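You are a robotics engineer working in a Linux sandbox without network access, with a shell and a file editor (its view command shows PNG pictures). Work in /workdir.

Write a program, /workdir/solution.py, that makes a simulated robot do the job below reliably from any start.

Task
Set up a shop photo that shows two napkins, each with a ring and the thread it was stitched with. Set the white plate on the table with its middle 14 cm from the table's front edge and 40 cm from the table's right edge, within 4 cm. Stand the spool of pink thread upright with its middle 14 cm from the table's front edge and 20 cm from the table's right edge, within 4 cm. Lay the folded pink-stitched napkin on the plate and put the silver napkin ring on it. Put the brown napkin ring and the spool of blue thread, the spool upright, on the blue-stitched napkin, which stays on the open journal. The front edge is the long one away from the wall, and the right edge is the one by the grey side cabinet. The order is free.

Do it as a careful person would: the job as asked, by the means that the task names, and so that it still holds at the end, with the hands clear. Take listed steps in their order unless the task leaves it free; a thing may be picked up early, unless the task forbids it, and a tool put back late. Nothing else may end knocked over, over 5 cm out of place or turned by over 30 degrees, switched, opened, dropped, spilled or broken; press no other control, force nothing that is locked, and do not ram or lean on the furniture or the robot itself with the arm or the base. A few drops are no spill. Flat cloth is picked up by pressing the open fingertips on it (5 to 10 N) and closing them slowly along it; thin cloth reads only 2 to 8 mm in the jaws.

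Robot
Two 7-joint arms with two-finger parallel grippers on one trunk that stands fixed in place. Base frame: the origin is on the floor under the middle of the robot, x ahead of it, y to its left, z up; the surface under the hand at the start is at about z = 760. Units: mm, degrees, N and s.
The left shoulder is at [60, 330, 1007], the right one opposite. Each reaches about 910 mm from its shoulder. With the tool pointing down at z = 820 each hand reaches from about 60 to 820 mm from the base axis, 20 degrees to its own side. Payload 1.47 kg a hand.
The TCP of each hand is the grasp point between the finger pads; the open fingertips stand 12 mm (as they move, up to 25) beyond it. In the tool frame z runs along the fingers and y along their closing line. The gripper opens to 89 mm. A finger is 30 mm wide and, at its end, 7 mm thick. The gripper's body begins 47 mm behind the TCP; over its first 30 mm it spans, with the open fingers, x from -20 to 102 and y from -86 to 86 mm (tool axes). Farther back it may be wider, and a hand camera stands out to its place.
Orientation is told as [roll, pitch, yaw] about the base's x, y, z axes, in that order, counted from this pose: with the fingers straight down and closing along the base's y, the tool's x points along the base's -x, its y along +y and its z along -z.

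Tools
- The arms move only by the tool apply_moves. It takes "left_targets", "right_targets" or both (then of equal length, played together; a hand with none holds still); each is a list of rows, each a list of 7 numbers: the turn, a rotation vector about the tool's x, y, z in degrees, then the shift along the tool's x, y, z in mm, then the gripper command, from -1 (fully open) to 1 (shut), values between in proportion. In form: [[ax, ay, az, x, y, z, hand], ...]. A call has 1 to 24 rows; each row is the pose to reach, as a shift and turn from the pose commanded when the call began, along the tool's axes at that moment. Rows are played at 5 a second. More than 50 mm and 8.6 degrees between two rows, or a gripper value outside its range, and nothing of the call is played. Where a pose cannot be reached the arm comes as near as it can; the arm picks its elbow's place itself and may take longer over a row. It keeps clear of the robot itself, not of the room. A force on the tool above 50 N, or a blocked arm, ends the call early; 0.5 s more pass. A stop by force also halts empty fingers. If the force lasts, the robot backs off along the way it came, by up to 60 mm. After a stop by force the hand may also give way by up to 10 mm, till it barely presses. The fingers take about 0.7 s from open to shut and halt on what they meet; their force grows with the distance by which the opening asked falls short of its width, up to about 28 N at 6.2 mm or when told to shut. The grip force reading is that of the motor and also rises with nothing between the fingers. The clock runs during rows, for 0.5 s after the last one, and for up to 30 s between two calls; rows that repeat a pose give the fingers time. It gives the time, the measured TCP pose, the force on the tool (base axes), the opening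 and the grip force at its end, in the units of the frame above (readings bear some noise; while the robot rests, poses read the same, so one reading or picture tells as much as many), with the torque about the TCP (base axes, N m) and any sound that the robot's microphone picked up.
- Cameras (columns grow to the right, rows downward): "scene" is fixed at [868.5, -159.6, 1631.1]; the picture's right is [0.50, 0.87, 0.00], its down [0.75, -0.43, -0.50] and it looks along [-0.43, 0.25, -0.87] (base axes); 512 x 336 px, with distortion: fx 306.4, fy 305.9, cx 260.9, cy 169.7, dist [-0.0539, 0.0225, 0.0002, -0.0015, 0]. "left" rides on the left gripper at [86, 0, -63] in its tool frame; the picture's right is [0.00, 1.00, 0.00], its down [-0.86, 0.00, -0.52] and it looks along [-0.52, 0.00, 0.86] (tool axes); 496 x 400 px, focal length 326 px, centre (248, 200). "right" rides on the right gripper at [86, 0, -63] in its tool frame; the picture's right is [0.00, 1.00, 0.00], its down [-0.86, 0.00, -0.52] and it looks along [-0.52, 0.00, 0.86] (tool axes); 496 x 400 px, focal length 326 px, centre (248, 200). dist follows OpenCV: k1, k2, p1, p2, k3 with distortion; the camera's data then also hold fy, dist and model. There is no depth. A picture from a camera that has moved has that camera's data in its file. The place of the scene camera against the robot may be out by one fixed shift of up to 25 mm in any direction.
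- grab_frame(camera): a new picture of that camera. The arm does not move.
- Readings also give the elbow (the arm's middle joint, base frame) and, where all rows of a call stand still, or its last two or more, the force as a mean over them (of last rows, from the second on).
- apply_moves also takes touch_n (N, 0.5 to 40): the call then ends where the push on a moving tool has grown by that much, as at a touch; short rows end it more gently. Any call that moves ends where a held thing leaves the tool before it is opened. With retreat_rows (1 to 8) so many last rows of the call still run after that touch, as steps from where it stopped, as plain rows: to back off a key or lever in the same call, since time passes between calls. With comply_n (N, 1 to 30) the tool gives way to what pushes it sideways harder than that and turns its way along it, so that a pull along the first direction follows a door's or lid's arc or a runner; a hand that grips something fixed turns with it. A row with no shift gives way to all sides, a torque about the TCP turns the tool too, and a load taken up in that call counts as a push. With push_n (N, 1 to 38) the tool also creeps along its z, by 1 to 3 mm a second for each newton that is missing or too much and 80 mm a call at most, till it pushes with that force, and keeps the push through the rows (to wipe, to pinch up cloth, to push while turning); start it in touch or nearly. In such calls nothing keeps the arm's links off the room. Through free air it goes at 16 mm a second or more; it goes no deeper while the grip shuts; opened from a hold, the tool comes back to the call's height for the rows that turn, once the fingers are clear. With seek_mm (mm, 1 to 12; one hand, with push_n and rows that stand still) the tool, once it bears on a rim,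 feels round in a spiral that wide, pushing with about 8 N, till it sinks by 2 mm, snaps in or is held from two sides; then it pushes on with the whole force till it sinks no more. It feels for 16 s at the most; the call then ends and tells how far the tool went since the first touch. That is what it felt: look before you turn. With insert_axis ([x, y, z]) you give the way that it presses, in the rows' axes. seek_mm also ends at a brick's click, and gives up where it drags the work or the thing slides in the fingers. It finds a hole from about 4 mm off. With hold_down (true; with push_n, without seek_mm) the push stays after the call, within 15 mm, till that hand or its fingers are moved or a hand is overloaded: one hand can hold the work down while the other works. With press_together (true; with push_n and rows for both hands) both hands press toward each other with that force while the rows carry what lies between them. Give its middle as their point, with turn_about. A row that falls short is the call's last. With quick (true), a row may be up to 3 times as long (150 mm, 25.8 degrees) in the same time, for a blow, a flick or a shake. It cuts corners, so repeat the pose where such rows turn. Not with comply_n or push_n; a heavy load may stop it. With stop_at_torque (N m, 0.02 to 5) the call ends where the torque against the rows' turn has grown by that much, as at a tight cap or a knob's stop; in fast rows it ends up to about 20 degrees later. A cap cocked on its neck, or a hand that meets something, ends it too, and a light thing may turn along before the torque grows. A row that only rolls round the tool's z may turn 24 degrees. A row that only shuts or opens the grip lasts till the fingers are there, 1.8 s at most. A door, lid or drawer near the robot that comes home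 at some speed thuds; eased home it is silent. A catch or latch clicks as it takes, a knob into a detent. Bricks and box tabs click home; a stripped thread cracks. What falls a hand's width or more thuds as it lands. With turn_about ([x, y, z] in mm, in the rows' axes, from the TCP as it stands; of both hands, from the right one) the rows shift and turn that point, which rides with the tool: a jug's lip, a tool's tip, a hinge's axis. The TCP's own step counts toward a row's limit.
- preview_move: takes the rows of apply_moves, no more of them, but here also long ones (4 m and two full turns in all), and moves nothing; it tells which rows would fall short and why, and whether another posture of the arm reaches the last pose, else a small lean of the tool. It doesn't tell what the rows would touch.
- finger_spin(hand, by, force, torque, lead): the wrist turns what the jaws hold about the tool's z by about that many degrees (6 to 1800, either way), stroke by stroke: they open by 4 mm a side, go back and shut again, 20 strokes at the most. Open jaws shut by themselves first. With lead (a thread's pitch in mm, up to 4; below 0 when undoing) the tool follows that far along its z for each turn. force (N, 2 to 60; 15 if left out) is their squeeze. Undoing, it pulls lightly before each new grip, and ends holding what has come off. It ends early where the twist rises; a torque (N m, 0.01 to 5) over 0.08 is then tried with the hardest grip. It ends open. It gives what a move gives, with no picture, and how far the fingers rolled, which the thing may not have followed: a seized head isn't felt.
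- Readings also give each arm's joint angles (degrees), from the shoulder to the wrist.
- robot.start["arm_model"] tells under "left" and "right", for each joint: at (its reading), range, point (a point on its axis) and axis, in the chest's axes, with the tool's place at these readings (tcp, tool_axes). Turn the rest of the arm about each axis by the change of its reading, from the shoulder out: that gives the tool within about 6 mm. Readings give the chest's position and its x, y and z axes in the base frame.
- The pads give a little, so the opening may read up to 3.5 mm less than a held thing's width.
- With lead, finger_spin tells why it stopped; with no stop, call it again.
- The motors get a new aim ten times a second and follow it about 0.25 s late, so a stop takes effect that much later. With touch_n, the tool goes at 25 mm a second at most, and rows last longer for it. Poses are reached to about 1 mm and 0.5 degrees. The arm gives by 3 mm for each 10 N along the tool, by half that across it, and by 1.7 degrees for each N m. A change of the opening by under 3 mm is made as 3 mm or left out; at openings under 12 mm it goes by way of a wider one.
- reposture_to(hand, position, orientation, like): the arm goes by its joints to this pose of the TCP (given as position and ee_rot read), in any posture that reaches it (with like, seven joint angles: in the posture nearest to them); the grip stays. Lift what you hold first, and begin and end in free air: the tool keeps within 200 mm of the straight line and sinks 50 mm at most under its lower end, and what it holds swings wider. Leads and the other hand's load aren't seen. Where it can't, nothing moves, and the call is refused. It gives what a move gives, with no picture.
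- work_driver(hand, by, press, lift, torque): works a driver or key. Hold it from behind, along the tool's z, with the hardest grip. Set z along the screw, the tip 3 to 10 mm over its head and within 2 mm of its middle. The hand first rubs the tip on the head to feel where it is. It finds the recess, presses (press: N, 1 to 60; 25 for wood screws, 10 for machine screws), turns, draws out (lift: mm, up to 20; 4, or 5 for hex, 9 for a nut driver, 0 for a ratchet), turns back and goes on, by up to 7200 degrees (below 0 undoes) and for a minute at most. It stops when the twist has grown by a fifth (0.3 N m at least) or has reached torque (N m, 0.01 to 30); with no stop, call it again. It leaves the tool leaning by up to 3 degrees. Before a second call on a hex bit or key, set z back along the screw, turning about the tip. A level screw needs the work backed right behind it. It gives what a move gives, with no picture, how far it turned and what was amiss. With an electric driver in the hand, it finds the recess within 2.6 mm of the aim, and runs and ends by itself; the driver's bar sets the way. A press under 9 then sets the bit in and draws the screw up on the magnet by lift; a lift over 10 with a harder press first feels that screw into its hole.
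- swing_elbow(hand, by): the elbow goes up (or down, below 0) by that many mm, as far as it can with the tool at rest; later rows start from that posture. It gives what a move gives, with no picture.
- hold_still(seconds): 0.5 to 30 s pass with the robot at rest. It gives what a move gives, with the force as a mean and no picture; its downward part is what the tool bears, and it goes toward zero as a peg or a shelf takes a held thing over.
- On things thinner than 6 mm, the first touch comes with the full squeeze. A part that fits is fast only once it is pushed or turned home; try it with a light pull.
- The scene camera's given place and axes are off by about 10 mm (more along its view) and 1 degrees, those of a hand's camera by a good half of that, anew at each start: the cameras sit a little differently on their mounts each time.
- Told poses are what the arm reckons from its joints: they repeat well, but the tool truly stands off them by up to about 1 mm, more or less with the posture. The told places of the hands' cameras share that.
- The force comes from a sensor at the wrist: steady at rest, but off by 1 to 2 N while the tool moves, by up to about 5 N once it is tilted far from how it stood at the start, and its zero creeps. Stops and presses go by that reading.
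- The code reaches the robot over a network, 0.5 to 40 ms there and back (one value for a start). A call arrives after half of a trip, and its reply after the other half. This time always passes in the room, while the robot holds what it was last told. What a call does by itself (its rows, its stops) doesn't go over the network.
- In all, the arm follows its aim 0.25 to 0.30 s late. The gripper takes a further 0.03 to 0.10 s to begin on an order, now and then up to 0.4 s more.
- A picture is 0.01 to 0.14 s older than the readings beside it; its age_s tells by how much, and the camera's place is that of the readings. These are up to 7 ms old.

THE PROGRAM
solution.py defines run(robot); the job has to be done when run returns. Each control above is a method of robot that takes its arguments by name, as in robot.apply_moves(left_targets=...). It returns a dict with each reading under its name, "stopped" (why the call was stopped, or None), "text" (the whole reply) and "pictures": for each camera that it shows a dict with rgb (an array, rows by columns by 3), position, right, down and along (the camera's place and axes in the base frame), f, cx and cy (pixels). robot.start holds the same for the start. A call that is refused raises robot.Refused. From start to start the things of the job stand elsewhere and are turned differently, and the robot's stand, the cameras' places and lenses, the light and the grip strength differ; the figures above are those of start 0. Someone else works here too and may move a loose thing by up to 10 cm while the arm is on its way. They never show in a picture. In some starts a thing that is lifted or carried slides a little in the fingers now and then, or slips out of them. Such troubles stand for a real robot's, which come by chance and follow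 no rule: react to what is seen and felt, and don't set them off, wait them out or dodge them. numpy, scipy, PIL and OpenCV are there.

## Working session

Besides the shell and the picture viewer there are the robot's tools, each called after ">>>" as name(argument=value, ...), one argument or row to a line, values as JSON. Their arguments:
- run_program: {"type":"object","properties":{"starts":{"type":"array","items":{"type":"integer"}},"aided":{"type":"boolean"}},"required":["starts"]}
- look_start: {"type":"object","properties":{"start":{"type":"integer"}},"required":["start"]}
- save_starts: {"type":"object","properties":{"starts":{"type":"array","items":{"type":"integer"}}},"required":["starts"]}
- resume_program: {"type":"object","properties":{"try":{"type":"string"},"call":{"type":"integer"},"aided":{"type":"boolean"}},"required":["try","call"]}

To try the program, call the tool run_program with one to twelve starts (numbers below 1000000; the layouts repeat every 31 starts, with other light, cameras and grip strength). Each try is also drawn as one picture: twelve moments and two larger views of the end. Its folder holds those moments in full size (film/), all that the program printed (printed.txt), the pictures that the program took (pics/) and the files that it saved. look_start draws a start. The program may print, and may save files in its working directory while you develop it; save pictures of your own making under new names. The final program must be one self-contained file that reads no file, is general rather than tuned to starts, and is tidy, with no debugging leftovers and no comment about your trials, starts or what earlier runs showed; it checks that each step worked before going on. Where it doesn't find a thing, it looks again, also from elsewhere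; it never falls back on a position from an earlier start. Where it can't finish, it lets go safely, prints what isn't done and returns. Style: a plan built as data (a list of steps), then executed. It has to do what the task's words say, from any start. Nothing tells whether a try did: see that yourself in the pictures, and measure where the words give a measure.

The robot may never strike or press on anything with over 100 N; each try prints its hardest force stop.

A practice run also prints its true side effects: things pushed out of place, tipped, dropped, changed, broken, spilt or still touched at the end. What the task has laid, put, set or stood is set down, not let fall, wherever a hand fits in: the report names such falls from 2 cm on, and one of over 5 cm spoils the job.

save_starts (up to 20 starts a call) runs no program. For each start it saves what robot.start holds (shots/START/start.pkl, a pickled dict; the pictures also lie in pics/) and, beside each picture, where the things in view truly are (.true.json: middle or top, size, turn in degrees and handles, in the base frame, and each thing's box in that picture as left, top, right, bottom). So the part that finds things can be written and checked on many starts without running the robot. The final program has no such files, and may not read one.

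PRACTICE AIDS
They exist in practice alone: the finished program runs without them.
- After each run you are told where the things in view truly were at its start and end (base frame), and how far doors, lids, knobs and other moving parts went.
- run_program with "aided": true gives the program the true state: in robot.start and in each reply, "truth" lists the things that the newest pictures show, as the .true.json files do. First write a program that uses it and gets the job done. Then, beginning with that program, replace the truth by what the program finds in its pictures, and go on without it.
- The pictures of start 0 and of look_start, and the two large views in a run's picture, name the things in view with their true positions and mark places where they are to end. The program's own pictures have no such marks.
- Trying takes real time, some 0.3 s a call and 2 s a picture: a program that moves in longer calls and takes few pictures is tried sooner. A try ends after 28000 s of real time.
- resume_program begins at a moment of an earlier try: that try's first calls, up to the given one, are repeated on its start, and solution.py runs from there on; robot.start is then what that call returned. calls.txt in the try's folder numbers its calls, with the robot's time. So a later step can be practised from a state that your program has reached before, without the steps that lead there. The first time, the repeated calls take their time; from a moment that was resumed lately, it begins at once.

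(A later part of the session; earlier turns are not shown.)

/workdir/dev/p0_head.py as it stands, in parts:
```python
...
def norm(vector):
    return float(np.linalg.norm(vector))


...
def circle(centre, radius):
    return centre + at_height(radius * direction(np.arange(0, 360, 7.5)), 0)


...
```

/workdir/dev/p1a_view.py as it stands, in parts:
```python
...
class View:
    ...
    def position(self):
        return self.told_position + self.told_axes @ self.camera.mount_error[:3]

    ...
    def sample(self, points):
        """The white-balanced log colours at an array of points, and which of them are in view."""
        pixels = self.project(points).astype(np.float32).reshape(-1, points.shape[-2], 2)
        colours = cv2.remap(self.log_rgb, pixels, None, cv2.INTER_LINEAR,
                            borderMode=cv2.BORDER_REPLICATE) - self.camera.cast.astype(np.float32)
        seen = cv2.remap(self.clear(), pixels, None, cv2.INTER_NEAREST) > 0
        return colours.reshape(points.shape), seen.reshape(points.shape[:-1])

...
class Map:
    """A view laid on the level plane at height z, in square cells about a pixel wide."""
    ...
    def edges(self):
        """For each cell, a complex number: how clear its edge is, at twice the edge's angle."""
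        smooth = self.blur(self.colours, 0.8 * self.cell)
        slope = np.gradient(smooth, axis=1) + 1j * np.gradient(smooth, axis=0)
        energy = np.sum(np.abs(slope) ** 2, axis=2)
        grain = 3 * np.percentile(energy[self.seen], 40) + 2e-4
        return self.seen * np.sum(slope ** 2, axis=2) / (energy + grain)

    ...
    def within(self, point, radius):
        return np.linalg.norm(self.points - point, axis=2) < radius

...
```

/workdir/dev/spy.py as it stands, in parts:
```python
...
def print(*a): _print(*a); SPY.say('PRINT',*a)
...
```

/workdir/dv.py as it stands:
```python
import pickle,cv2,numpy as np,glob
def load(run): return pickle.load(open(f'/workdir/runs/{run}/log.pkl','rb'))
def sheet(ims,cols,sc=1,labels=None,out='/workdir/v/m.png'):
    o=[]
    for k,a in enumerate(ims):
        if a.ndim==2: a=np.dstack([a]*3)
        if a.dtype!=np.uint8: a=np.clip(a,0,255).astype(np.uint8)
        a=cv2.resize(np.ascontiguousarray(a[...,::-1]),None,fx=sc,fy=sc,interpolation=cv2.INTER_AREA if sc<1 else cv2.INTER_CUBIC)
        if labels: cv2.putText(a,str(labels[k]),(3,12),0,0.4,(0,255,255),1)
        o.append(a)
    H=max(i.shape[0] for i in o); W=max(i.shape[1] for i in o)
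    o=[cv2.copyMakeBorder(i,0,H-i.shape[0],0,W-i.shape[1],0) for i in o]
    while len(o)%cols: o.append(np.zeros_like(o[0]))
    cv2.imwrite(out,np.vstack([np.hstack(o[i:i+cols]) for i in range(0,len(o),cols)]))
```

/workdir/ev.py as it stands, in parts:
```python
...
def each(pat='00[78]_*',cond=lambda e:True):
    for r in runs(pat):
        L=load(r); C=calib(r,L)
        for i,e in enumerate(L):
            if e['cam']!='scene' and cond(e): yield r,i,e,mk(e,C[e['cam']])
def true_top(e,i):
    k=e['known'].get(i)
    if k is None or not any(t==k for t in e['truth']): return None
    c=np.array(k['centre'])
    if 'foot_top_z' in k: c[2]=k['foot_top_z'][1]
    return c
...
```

```bash
cd /workdir && mkdir -p old && mv runs/012_* runs/01[4-9]_* runs/02[0-3]_* runs/00[3-69]_* old/ && cat > t5.py <<'E'
from ev import *
from collections import defaultdict
P=defaultdict(list); rad=np.arange(12,30,0.5)
for r,i,e,v in each('0*',cond=lambda e:e['tag'].split()[0].split(':')[0] in ('locate','confirm','hover','look','check','top')):
    for k in ('brown','silver'):
        if k not in e['tag']: continue
        top=true_top(e,k)
        if top is None or v.sample(circle(top,30))[1].mean()<1: continue
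        d=v.position[2]-top[2]; ob=norm((v.position-top)[:2])/d
        if d>260: continue
        ch=Map(v,top[2]); near=ch.within(top,40); idx=np.argwhere(near); a,b=idx.min(0),idx.max(0)
        E=ch.edges[a[0]:b[0],a[1]:b[1]]; Q=ch.points[a[0]:b[0],a[1]:b[1],:2]
        def prof(c):
            o=Q-c; R=np.hypot(o[...,0],o[...,1]); S=(E*np.exp(-2j*np.arctan2(o[...,1],o[...,0]))).real
            bi=np.round((R-12)/0.5).astype(int); m=(bi>=0)&(bi<len(rad)); return np.bincount(bi[m],S[m],len(rad))/np.maximum(1,np.bincount(bi[m],minlength=len(rad)))
        p=max((prof(top[:2]+[x,y]) for x in np.arange(-4,4.1,1) for y in np.arange(-4,4.1,1)),key=lambda p:p[14:23].mean())
        P[(k,'cloth' if top[2]>793 else 'table','near' if d<165 else 'far','obl' if ob>.22 else 'top')].append(p)
print(' '*32,' '.join('%4.1f'%x for x in rad[6:28]))
for k in sorted(P): print('%-28s %3d'%(' '.join(k),len(P[k])),' '.join('%4.0f'%(100*x) for x in np.mean(P[k],0)[6:28]))
E
time python t5.py; python - <<'E'
from dv import *
from collections import Counter
print(Counter(e['tag'].split()[0] for e in load('008_start5')))
E
```

```text
                                 15.0 15.5 16.0 16.5 17.0 17.5 18.0 18.5 19.0 19.5 20.0 20.5 21.0 21.5 22.0 22.5 23.0 23.5 24.0 24.5 25.0 25.5
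brown cloth far obl            4   11   18   20   24   29   29   41   60   75   84   89   90   89   90   88   84   73   58   35   28   29   30
brown cloth far top           30   38   34   36   52   71   80   85   88   89   82   73   80   89   93   98   98   94   78   54   46   52   56
brown table far obl            1   -3   -3    2    1   10   19   23   30   50   78   93   89   78   85   73   68   36   22   18   12   14   11
brown table far top           15   -0    4   11   27   51   69   74   73   77   87   93   88   76   77   86   86   73   52   37   27   24   25
brown table near obl          16   22   23   26   29   35   40   53   71   86   95   95   89   84   83   80   70   52   33   21   18   16   16
brown table near top          20   23   21   23   31   45   57   69   79   86   92   94   88   73   72   85   83   66   41   24   23   26   27
silver cloth far top          24   24   21   22   30   43   53   58   51   56   62   59   54   54   69   75   71   60   44   33   36   40   43
silver cloth near top         12   50   51   51   48   47   47   47   56   65   74   66   58   58   77   84   81   70   57   51   49   49   51
silver table far obl           1   10    7   16    7   23   29   39   66   91   98   98   88   71   84   97   95   78   41   50   46   32   28
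silver table far top          14  -10   -8   -4   11   33   52   57   69   84   96   97   88   70   80   94   96   85   53   31   28   24   21
silver table near obl         20   15   16   20   20   21   24   39   69   92   98   96   86   73   83   94   92   79   48   23   16   16   15
silver table near top         16   21   22   22   29   35   38   40   51   78   93   97   93   73   79   94   94   73   38   26   24   24   25
Counter({'calib': 10, 'hover': 6, 'lift': 5, 'over': 5, 'near': 4, 'down': 4, 'shut': 4, 'set': 4, 'after': 4, 'survey': 2, 'plate': 2, 'pnap': 2, 'bnap': 1, 'push': 1, 'final': 1})
real	0m38.967s
user	0m41.145s
sys	0m1.408s
```

```bash
cd /workdir && ls && cat build.sh && wc -l dev/*.py && cat dev/p0_head.py dev/p1a_view.py
```

```text
build.sh
dev
dv.py
ev.py
fe.py
lg.sh
mont.py
nap.py
old
pics
runs
shots
show.py
solution.py
start0
t1.py
t2.py
t3.py
t4.py
t5.py
tab.py
v
#!/bin/bash
# ./build.sh        -> final program ; ./build.sh dev/spy.py [more] -> with harness
cd /workdir && cat dev/p0_head.py dev/p1a_view.py dev/p1b_find.py dev/p2_arm.py dev/p3_job.py "$@" > solution.py && python -c "import solution" && wc -l solution.py
  100 dev/collect.py
   18 dev/e1.py
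   37 dev/e2.py
    7 dev/e3.py
   24 dev/e4.py
    8 dev/e5.py
   39 dev/lib0.py
   84 dev/p0_head.py
  204 dev/p1a_view.py
  162 dev/p1b_find.py
  156 dev/p2_arm.py
  430 dev/p3_job.py
   59 dev/spy.py
    8 dev/x1.py
   22 dev/x2.py
   32 dev/x3.py
   36 dev/x4.py
 1426 total
"""Set up the shop photo: two napkins, each with a ring and its spool of thread.

The job is the list PLAN at the end of this file. Each step is checked by sight, done, and
checked again. Lengths are in mm and angles in degrees, in the robot's base frame.
"""
from collections.abc import Callable
from contextlib import suppress
from dataclasses import dataclass
from functools import cached_property, lru_cache
from itertools import combinations, product

import cv2
import numpy as np
from scipy.optimize import least_squares
from scipy.spatial.transform import Rotation

TABLE_Z = 760.0
TRAVEL_Z = TABLE_Z + 135    # an empty hand at this height clears everything in the work area
CAMERA_LEAN = 31.0          # with the tool leaning this far, its camera looks straight down
CLUTTER_HEIGHT = 32.0       # of the journal and the clips that a load is carried over
HOVER = 52.0                # how far above its grip a hand stops for a last look
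NAPKIN_LIFT = 97.0          # a napkin held by its middle this high hangs free
FULL_OPENING = 89.0
JAW_PLAY = 10.0             # room on each side of a thing as the fingers go round it
ATTEMPTS, ROUNDS = 6, 3     # at one step, and through the whole plan
BROWN, PINK, BLUE = 10.0, 48.0, 175.0    # hues, as `chroma` counts them


class Setback(Exception):
    """A step did not go as meant; it may be tried again."""


class Lost(Setback):
    """A thing is nowhere to be seen."""


# ---------------------------------------------------------------- geometry

def norm(vector):
    return float(np.linalg.norm(vector))


def direction(angle):
    """Unit vector(s) in the table's plane."""
    return np.stack([np.cos(np.radians(angle)), np.sin(np.radians(angle))], axis=-1)


def bearing(vector):
    return float(np.degrees(np.arctan2(vector[1], vector[0])))


def wrap(angle, period=360.0):
    return (angle + period / 2) % period - period / 2


def at_height(xy, z):
    xy = np.asarray(xy, float)[..., :2]
    return np.concatenate([xy, np.broadcast_to(z, xy.shape[:-1])[..., None]], axis=-1)


def circle(centre, radius):
    return centre + at_height(radius * direction(np.arange(0, 360, 7.5)), 0)


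def distance_to_segment(point, start, end):
    span = end - start
    share = np.clip((point - start) @ span / max(span @ span, 1e-9), 0, 1)
    return norm(point - start - share * span)


POINTING_DOWN = np.diag([-1.0, 1.0, -1.0])


def attitude(heading, lean):
    """Tool axes with the fingers leaning out toward `heading` and the camera on that side."""
    turn = Rotation.from_euler("ZYZ", [heading, -lean, 180], degrees=True)
    return turn.as_matrix() @ POINTING_DOWN


def fingertip_length(opening):
    """How far the fingertips stand beyond the TCP at this opening."""
    return float(np.interp(opening, [22, 44, 67, 78, 89], [25, 23.4, 19.2, 16, 12]))


# ---------------------------------------------------------------- pictures

class Camera:
    """What has been learnt about one hand camera."""

    def __init__(self):
        self.mount_error = np.zeros(6)    # shift and turn on its mount, in its own axes
        self.cast = np.zeros(3)           # the log colour that white things take on
        self.white = 0.0                  # how bright they usually are

    def calibrate(self, views):
        """Fit colour cast and mount to overlapping views; return how many details agree."""
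        colours = np.concatenate([view.log_rgb[view.rgb.max(2) < 250] for view in views])[::5]
        white = colours[brightness(colours) > np.percentile(brightness(colours), 88)]
        self.cast = np.median(white - white.mean(1, keepdims=True), axis=0)
        self.white = np.median([view.white for view in views])
        pairs = shared_details(views)
        count = sum(len(pair[1]) for pair in pairs)
        restraint = np.sqrt(1 + count / 200) / np.array([4, 4, 8, 0.6, 0.6, 0.7])

        def gaps(error):
            """By how much the two lines of sight to each detail miss each other."""
            self.mount_error = error
            result = [np.zeros(0)]
            for one, pixels_1, two, pixels_2 in pairs:
                normal = np.cross(one.rays(pixels_1), two.rays(pixels_2))
                normal /= np.linalg.norm(normal, axis=1, keepdims=True) + 1e-9
                result.append(normal @ (two.position - one.position))
            return np.concatenate(result)

        def cost(error, limit):
            return np.append(limit * np.tanh(gaps(error) / limit), restraint * error)

        error = np.zeros(6)
        for limit in (12.0, 4.0, 1.5):
            error = least_squares(cost, error, args=(limit,)).x
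        return int(np.sum(np.abs(gaps(error)) < 1.0))


class View:
    """A hand camera's picture together with the place it was taken from."""

    def __init__(self, picture, camera, fingers):
        self.camera, self.fingers, self.rgb = camera, fingers, picture["rgb"]
        self.log_rgb = np.log(self.rgb.astype(np.float32) + 5)
        self.brightest = np.percentile(brightness(self.log_rgb), 99.5)
        self.focal, self.centre = picture["f"], np.array([picture["cx"], picture["cy"]]) - 0.5
        self.told_axes = np.column_stack([picture["right"], picture["down"], picture["along"]])
        self.told_position = np.array(picture["position"], float)

    @property
    def position(self):
        return self.told_position + self.told_axes @ self.camera.mount_error[:3]

    @property
    def axes(self):
        turn = Rotation.from_rotvec(self.camera.mount_error[3:], degrees=True)
        return self.told_axes @ turn.as_matrix()

    @property
    def white(self):
        return max(self.brightest, self.camera.white - 0.25)

    def clear(self, margin=4):
        """Mask of the pixels that the hand's own fingers don't cover."""
        mask = np.ones(self.rgb.shape[:2], np.uint8)
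        for corners in self.fingers:
            cv2.fillConvexPoly(mask, cv2.convexHull(self.project(corners).astype(np.int32)), 0)
        return cv2.erode(mask, np.ones((2 * margin + 1,) * 2))

    def project(self, points):
        local = (points - self.position) @ self.axes
        return self.centre + self.focal * local[..., :2] / np.maximum(local[..., 2:], 1.0)

    def rays(self, pixels):
        return at_height((pixels - self.centre) / self.focal, 1.0) @ self.axes.T

    def slide(self, point, z):
        """The point at height z on the line of sight through `point`."""
        sight = point - self.position
        return self.position + sight * (z - self.position[2]) / sight[..., 2:]

    def sample(self, points):
        """The white-balanced log colours at an array of points, and which of them are in view."""
        pixels = self.project(points).astype(np.float32).reshape(-1, points.shape[-2], 2)
        colours = cv2.remap(self.log_rgb, pixels, None, cv2.INTER_LINEAR,
                            borderMode=cv2.BORDER_REPLICATE) - self.camera.cast.astype(np.float32)
        seen = cv2.remap(self.clear(), pixels, None, cv2.INTER_NEAREST) > 0
        return colours.reshape(points.shape), seen.reshape(points.shape[:-1])

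    def colour(self, points):
        """The typical colour of those of the points that are in view."""
        colours, seen = self.sample(points)
        return np.median(colours[seen], axis=0) if seen.any() else np.zeros(3)


class Map:
    """A view laid on the level plane at height z, in square cells about a pixel wide."""

    def __init__(self, view, z, finest=0.7, margin=0.0):
        rows, columns = view.rgb.shape[:2]
        rays = view.rays(np.array(list(product((0, columns), (0, rows))), float))
        rays[:, 2] = np.minimum(rays[:, 2], -0.8)
        outline = view.slide(view.position + rays, z)[:, :2]
        self.z, self.cell = z, max(finest, (view.position[2] - z) / view.focal)
        ticks = [np.arange(low - margin, high + margin, self.cell)
                 for low, high in zip(outline.min(0), outline.max(0))]
        self.points = at_height(np.stack(np.meshgrid(*ticks), axis=-1), z)
        self.colours, self.seen = view.sample(self.points)

    def blur(self, layer, millimetres):
        return cv2.GaussianBlur(layer.astype(np.float32), (0, 0), millimetres / self.cell)

    def annulus(self, inner, outer):
        """A kernel that averages between two radii, and the angle of each of its cells."""
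        ticks = self.cell * np.arange(-int(outer / self.cell) - 1, int(outer / self.cell) + 2)
        x, y = np.meshgrid(ticks, ticks)
        depth = np.minimum(np.hypot(x, y) - inner, outer - np.hypot(x, y))
        kernel = np.clip(depth / self.cell + 0.5, 0, 1)
        return kernel / kernel.sum(), np.arctan2(y, x)

    def around(self, layer, inner, outer):
        return correlate(layer, self.annulus(inner, outer)[0])

    def disc(self, radius):
        return (self.annulus(-radius, radius)[0] > 0).astype(np.uint8)

    @cached_property
    def edges(self):
        """For each cell, a complex number: how clear its edge is, at twice the edge's angle."""
        smooth = self.blur(self.colours, 0.8 * self.cell)
        slope = np.gradient(smooth, axis=1) + 1j * np.gradient(smooth, axis=0)
        energy = np.sum(np.abs(slope) ** 2, axis=2)
        grain = 3 * np.percentile(energy[self.seen], 40) + 2e-4
        return self.seen * np.sum(slope ** 2, axis=2) / (energy + grain)

    def roundness(self, inner, outer):
        """For each cell, how well the edges between two radii from it run round it (at most 1)."""
        kernel, angle = self.annulus(inner, outer)
        return (correlate(self.edges.real, kernel * np.cos(2 * angle))
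                + correlate(self.edges.imag, kernel * np.sin(2 * angle)))

    def within(self, point, radius):
        return np.linalg.norm(self.points - point, axis=2) < radius

    def best_square(self, layer, side, allowed):
        """(Contrast, heading of a diagonal, middle) of the square that stands out most in a layer."""
        ticks = self.cell * np.arange(-int(0.85 * side / self.cell), int(0.85 * side / self.cell) + 1)
        offsets, fits = np.stack(np.meshgrid(ticks, ticks), axis=-1), []
        for angle in range(0, 90, 5):
            depth = side / 2 - np.abs(offsets @ direction([angle - 45, angle + 45]).T).max(-1)
            inner, outer = (np.clip(np.minimum(way * depth, 10 - way * depth), 0, 2) for way in (1, -1))
            score = correlate(layer, inner / inner.sum() - outer / outer.sum())[allowed]
            fits.append((score.max(), angle, self.points[allowed][score.argmax()]))
        return max(fits, key=lambda fit: fit[0])

    def peaks(self, score, least, spacing):
        """The cells where a score has a local top of at least `least`, best first."""
        size = 2 * int(spacing / self.cell) + 1
        tops = (score >= least) & (score == cv2.dilate(score, np.ones((size, size))))
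        return sorted(zip(*np.nonzero(tops)), key=lambda cell: -score[cell])[:8]


def correlate(layer, kernel):
    return cv2.filter2D(layer.astype(np.float32), -1, kernel, borderType=cv2.BORDER_REPLICATE)


def brightness(colours):
    return colours.mean(-1)


def chroma(colours):
    """Log colours as complex numbers: the size is how coloured they are, the angle their hue."""
    red, green, blue = np.moveaxis(colours, -1, 0)
    return (red - blue) / np.sqrt(2) + 1j * (red + blue - 2 * green) / np.sqrt(6)


def tint(colours, hue, leeway=16):
    """How strongly colours are of this hue; zero for any other hue."""
    value = chroma(colours)
    return np.abs(value) * (np.abs(wrap(np.angle(value, deg=True) - hue)) < leeway)


def shared_details(views):
    """For each pair of views, the pixels at which both show the same small details."""
    sift, matcher = cv2.SIFT_create(900, contrastThreshold=0.015), cv2.BFMatcher()
    details, pairs = [], []
    for view in views:
        grey = cv2.createCLAHE(3.0, (4, 4)).apply(cv2.cvtColor(view.rgb, cv2.COLOR_RGB2GRAY))
        spots, looks = sift.detectAndCompute(grey, view.clear(margin=30))
        if len(spots) > 10:
            details.append((view, np.array([spot.pt for spot in spots]), looks))
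    for (one, pixels_1, looks_1), (two, pixels_2, looks_2) in combinations(details, 2):
        matches = [best for best, second in matcher.knnMatch(looks_1, looks_2, k=2)
                   if best.distance < 0.75 * second.distance]
        first = pixels_1[[match.queryIdx for match in matches]]
        second = pixels_2[[match.trainIdx for match in matches]]
        apart = (one.slide(one.position + one.rays(first), TABLE_Z)
                 - two.slide(two.position + two.rays(second), TABLE_Z))
        same = np.linalg.norm(apart, axis=1) < 40
        pairs.append((one, first[same], two, second[same]))
    return pairs
```

```bash
cd /workdir && cat dev/p1b_find.py
```

```text
# ---------------------------------------------------------------- finding things

@dataclass(frozen=True)
class Sighting:
    foot: np.ndarray        # the middle of the thing's underside
    heading: float = 0.0    # of a napkin: from its middle to its stitched corner

    @property
    def xy(self):
        return self.foot[:2]


@lru_cache(maxsize=4)
def round_tops(view, height, bands, least):
    """(Middle, score) of the level round tops with edges in these bands of radii, best first.

    The size at which a top shows tells how high above the table its thing stands.
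    """
    chart = Map(view, TABLE_Z + height)
    levels = chart.z + np.array([0, 8, 16, 25])
    scales = (view.position[2] - chart.z) / (view.position[2] - levels)
    scores = np.array([np.mean([chart.roundness(scale * inner, scale * outer)
                                for inner, outer in bands], axis=0) for scale in scales])
    score, level = scores.max(0), levels[scores.argmax(0)]
    return [(view.slide(chart.points[cell], level[cell]), score[cell])
            for cell in chart.peaks(score, least, spacing=20)]


@dataclass(frozen=True)
class Ring:
    name: str
    hue: float | None    # None for bare metal
    width, height, slant = 46.0, 28.0, 0

    def find(self, view):
        for top, score in round_tops(view, self.height, ((19, 23),), 0.45):
            wall = np.concatenate([circle(top, radius) for radius in (19.5, 20.5, 21.5)])
            rim, outside = view.colour(wall), brightness(view.colour(circle(top, 32)))
            dark = np.percentile(brightness(view.sample(wall)[0]), 70) < outside - 0.7
            if self.hue is not None:
                right = score > 0.6 and tint(rim, self.hue, leeway=30) > (0.03 if dark else 0.09)
            else:    # on white cloth the metal mirrors the white and shows only faintly
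                plain = np.abs(chroma(view.sample(circle(top, 15))[0])).max() < 0.2
                clear = score > 0.64 or (plain and outside > view.white - 0.6)
                right = clear and not dark and abs(chroma(rim)) < 0.075
            if right:
                return Sighting(top - [0, 0, self.height])
        return None


@dataclass(frozen=True)
class Spool:
    name: str
    hue: float
    width, height, slant = 28.0, 43.0, 17    # seen at a slant, since the top hides the thread

    def find(self, view):
        """A white disc with a hole, and the thread's colour on its side or down that hole."""
        for top, _ in round_tops(view, self.height, ((13, 15), (2.2, 4.2)), 0.66):
            facing = bearing(view.position - top) + np.linspace(-25, 25, 9)
            side = view.colour(top + at_height(12 * direction(facing), -30))
            hole, face = view.colour(circle(top - [0, 0, 3], 1.2)), view.colour(circle(top, 9))
            if abs(chroma(face)) < 0.08 and max(tint(side, self.hue), tint(hole, self.hue)) > 0.12:
                return Sighting(top - [0, 0, self.height])
        return None


@dataclass(frozen=True)
class Plate:
    name: str
    width, height, surface, slant = 193.0, 17.0, 6.0, 0

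    def find(self, view):
        """A white disc, of whose rim a part is enough."""
        chart, radius = Map(view, TABLE_Z + self.height, finest=1.5, margin=90), self.width / 2
        score = chart.roundness(radius - 2.5, radius + 2.5)
        share_seen = chart.around(chart.seen, radius - 2.5, radius + 2.5)
        for cell in chart.peaks(score - 0.45 * share_seen, 0.07, spacing=40):
            inside, outside = (brightness(view.colour(circle(chart.points[cell], radius + step)))
                               for step in (-8, 8))
            if inside > max(outside + 0.5, view.white - 0.7):
                return Sighting(at_height(chart.points[cell], TABLE_Z))
        return None


@dataclass(frozen=True)
class Napkin:
    name: str
    hue: float
    level: float    # about how high above the table it lies
    width, height, surface, slant = 120.0, 6.0, 3.0, 0

    def find(self, view):
        """The light square that lies round stitches of the right colour."""
        chart = Map(view, TABLE_Z + self.level + self.surface, finest=1.2, margin=50)
        fine, coarse = chart.blur(chart.colours, 1), chart.blur(chart.colours, 4)
        cloth = chart.seen & (brightness(coarse) > view.white - 0.55) & (abs(chroma(coarse)) < 0.12)
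        inner = cv2.erode(cloth.astype(np.uint8), chart.disc(6))
        ground = chart.blur(fine * inner[..., None], 12) / (chart.blur(inner, 12)[..., None] + 1e-6)
        stitches = inner * tint(fine - ground, self.hue, leeway=13) > 0.03
        stitches &= abs(chroma(fine)) > abs(chroma(ground))
        area = chart.around(stitches, -45, 45) * np.pi * 45 ** 2
        if area.max() < 50:
            return None
        densest = chart.points.reshape(-1, 3)[area.argmax()]
        corner = chart.points[stitches & chart.within(densest, 60)].mean(0)
        allowed = (chart.within(corner, 55) & ~chart.within(corner, 18)
                   & (chart.around(cloth, -55, 55) > 0.45))
        if not allowed.any():
            return None
        light = brightness(fine) + 2 * chroma(fine).imag
        own = np.percentile(light[cloth & chart.within(densest, 50)], 70)
        likeness = np.where(chart.seen, np.clip(light - own, -0.25, 0), -0.12)
        contrast, angle, middle = chart.best_square(likeness, self.width, allowed)
        if contrast * min(area.max(), 200) < 12:
            return None
        heading = bearing(corner - middle)
        return Sighting(middle - [0, 0, self.surface], heading + wrap(angle - heading, 90))


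@dataclass(frozen=True)
class Table:
    axes: np.ndarray       # the inward normals of the front edge and of the right edge
    offsets: np.ndarray    # where the edges lie along them

    @classmethod
    def find(cls, views):
        """Fit the two edges to where the wooden floor shows beside the table."""
        points, inward = [], []
        for view in views:
            chart = Map(view, TABLE_Z, finest=1.5)
            floor = chart.blur(tint(chart.blur(chart.colours, 1.5), 0, leeway=25) > 0.115, 2)
            slope = np.stack(np.gradient(floor)[::-1], axis=-1)
            border = (abs(floor - 0.5) < 0.2) & (chart.around(chart.seen, -8, 8) > 0.99)
            points.extend(chart.points[border, :2])
            inward.extend(-slope[border])
        points, inward = np.reshape(points, (-1, 2)), np.reshape(inward, (-1, 2))
        inward /= np.linalg.norm(inward, axis=1, keepdims=True) + 1e-9

        def edge(normal, among):
            """(Votes, offset) of the longest straight border with this inward normal."""
            offsets = points[among & (inward @ normal > 0.95)] @ normal
            votes = np.convolve(np.histogram(offsets, np.arange(-1000.5, 1001))[0], np.ones(5), "same")
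            return votes.max(), votes.argmax() - 1000.0

        fits = []
        for angle in np.arange(-15, 15.1, 0.25):
            axes = direction([angle, angle + 90])
            front_votes, front = edge(axes[0], True)
            right_votes, right = edge(axes[1], points @ axes[0] > front + 10)
            fits.append(([front_votes, right_votes], axes, np.array([front, right])))
        votes, axes, offsets = max(fits, key=lambda fit: sum(fit[0]))
        return cls(axes, offsets) if min(votes) > 150 else None

    def point(self, from_front, from_right):
        return (self.offsets + [from_front, from_right]) @ self.axes

    def distances(self, xy):
        """How far a place is from the front edge and from the right edge."""
        return self.axes @ xy[:2] - self.offsets
```

```bash
cd /workdir && cat dev/p2_arm.py
```

```text
# ---------------------------------------------------------------- the arms

class Arm:
    """One arm with its gripper and its camera."""

    CAMERA_MOUNT = np.array([86.0, 0.0, -63.0])
    WORK_POSTURE = [-95, 75, 130, 140, -75, 85, 50]    # elbow out, shoulder joint mid-range

    def __init__(self, robot, side):
        self.robot, self.side, self.readings = robot, side, robot.start
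        self.opening, self.camera, self.stuck = FULL_OPENING, Camera(), False
        model = robot.start["arm_model"][side]
        joints = np.array(model["point"])
        self.shoulder = joints[0] + robot.start["chest position"]
        self.stretch = norm(joints[3] - joints[0]) + norm(joints[4] - joints[3])
        hand, axis = np.array(model["tcp"]) - joints[4], np.array(model["axis"][6])
        self.hand_length, self.wrist_offset = abs(hand @ axis), norm(np.cross(hand, axis))

    def read(self, name):
        return np.array(self.readings[f"{self.side}_{name}"], float)

    @property
    def position(self):
        return self.read("position")

    @property
    def axes(self):
        turn = Rotation.from_euler("xyz", self.read("ee_rot"), degrees=True)
        return turn.as_matrix() @ POINTING_DOWN

    @property
    def width(self):
        return float(self.read("gripper_width"))

    @property
    def upward_force(self):
        return float(self.read("ft_force")[2])

    def outward(self, xy):
        """The heading that points from the shoulder to this place."""
        return bearing(np.asarray(xy)[:2] - self.shoulder[:2])

    def reaches(self, position, axes, spare=10.0):
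        """Whether the pose needs the arm neither fully stretched nor folded up."""
        to_wrist = position - self.hand_length * axes[:, 2] - self.shoulder
        along = to_wrist @ axes[:, 2]
        across = norm(to_wrist - along * axes[:, 2])
        needed = np.hypot(along, across - self.wrist_offset)
        return 165 < needed < self.stretch - spare and norm(to_wrist[:2]) > 165

    def targets(self, poses):
        """The argument that asks the robot for these (position, axes, opening) rows."""
        origin, axes = self.position, self.axes
        rows = [[*Rotation.from_matrix(axes.T @ turned).as_rotvec(degrees=True),
                 *(axes.T @ (position - origin)), 1 - 2 * opening / FULL_OPENING]
                for position, turned, opening in poses]
        return {f"{self.side}_targets": np.array(rows).tolist()}

    def can_follow(self, route):
        """Whether the robot itself says that it can go through these (position, axes) poses."""
        reply = self.robot.preview_move(**self.targets([(*pose, self.opening) for pose in route]))
        return "fall short" not in reply["text"]

    def play(self, poses, **options):
        """Play (position, axes, opening) rows in one call; tell whether it was stopped early."""
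        self.readings = self.robot.apply_moves(**self.targets(poses), **options)
        self.opening = poses[-1][2]
        return self.readings["stopped"] is not None

    def line(self, position, axes=None, opening=None, step=45.0, **options):
        """Go along a straight line, `step` mm a row; tell whether that was stopped early."""
        opening = self.opening if opening is None else opening
        axes = self.axes if axes is None else axes
        origin, start = self.position, self.axes
        turn = Rotation.from_matrix(start.T @ axes).as_rotvec()
        count = int(max(norm(position - origin) / step, np.degrees(norm(turn)) / 7.5)) + 1
        poses = [(origin + share * (position - origin),
                  start @ Rotation.from_rotvec(share * turn).as_matrix(), opening)
                 for share in np.arange(1, count + 1) / count]
        for first in range(0, count, 23):
            part = poses[first:first + 23]
            if self.play(part + part[-1:], **options):
                return True
        return False

    def go(self, position, axes=None, opening=None, step=45.0, **options):
        """Go along a straight line that should be free, and check that the hand got there."""
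        for _ in range(2):
            if self.line(position, axes, opening, step, **options):
                raise Setback(f"the {self.side} hand was {self.readings['stopped'].split(';')[0]}")
            if norm(self.position - position) < 3:
                return
        if norm(self.position - position) > 8:
            self.stuck = True
            raise Setback(f"the {self.side} hand fell short of its aim")

    def rise(self, z=TRAVEL_Z):
        if self.position[2] < z - 3:
            self.go(at_height(self.position, z), step=30)

    def travel(self, position, axes, opening=None):
        """Take the empty hand to a pose, over the top of everything on the way."""
        if norm((position - self.position)[:2]) > 25:
            self.rise()
            if position[2] < TRAVEL_Z:
                self.go(at_height(position, TRAVEL_Z), axes, opening)
        self.go(position, axes, opening)

    def lower_until_borne(self, expected_z):
        """Lower the hand till something bears its load, the last of the way by small steps."""
        aim, axes, unloaded = at_height(self.position, expected_z + 7), self.axes, self.upward_force
        if self.position[2] > aim[2]:
            self.line(aim, axes, step=3, touch_n=3)
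        aim[2] = self.position[2]
        while self.upward_force < unloaded + 0.8 and aim[2] > expected_z - 35:
            aim[2] -= 1.2
            if self.play([(aim, axes, self.opening)] * 2):
                break

    def set_opening(self, opening, rows=1, **options):
        """Move the fingers, evenly over so many rows, with the tool at rest."""
        ramp = [*np.linspace(self.opening, opening, rows + 1)[1:], opening]
        return self.play([(self.position, self.axes, width) for width in ramp], **options)

    def unfold(self):
        """Take the working posture, with the hand ahead of its own shoulder."""
        position = self.shoulder + [420, 0, 45]
        turn = Rotation.from_matrix(attitude(0, CAMERA_LEAN) @ POINTING_DOWN.T)
        self.readings = self.robot.reposture_to(
            hand=self.side, position=position.tolist(),
            orientation=turn.as_euler("xyz", degrees=True).tolist(), like=self.WORK_POSTURE)
        self.stuck = False

    def park(self):
        """Wait at the side, out of the other arm's way."""
        position = self.shoulder + [380, np.sign(self.shoulder[1]) * 130, 0]
        if norm(self.position - position) > 20:
            self.travel(position, attitude(self.outward(position), 20))

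    def picture(self):
        tip = fingertip_length(self.width)
        finger = np.array([(x, self.width / 2 + y, z) for x in (-15, 15)
                           for z, thickness in ((tip, 7), (tip - 35, 14), (-47, 30))
                           for y in (0, thickness)])
        fingers = [self.position + (finger * [1, side, 1]) @ self.axes.T for side in (1, -1)]
        frame = self.robot.grab_frame(camera=self.side)
        return View(frame["pictures"][self.side], self.camera, fingers)

    def viewpoint(self, target, distance, lean=CAMERA_LEAN, swing=0.0):
        """The pose at which the camera looks straight at `target` from this distance."""
        heading = self.outward(target) + swing
        axes = attitude(heading, lean)
        sight = attitude(heading, lean - CAMERA_LEAN)[:, 2]
        return target - distance * sight - axes @ self.CAMERA_MOUNT, axes
```

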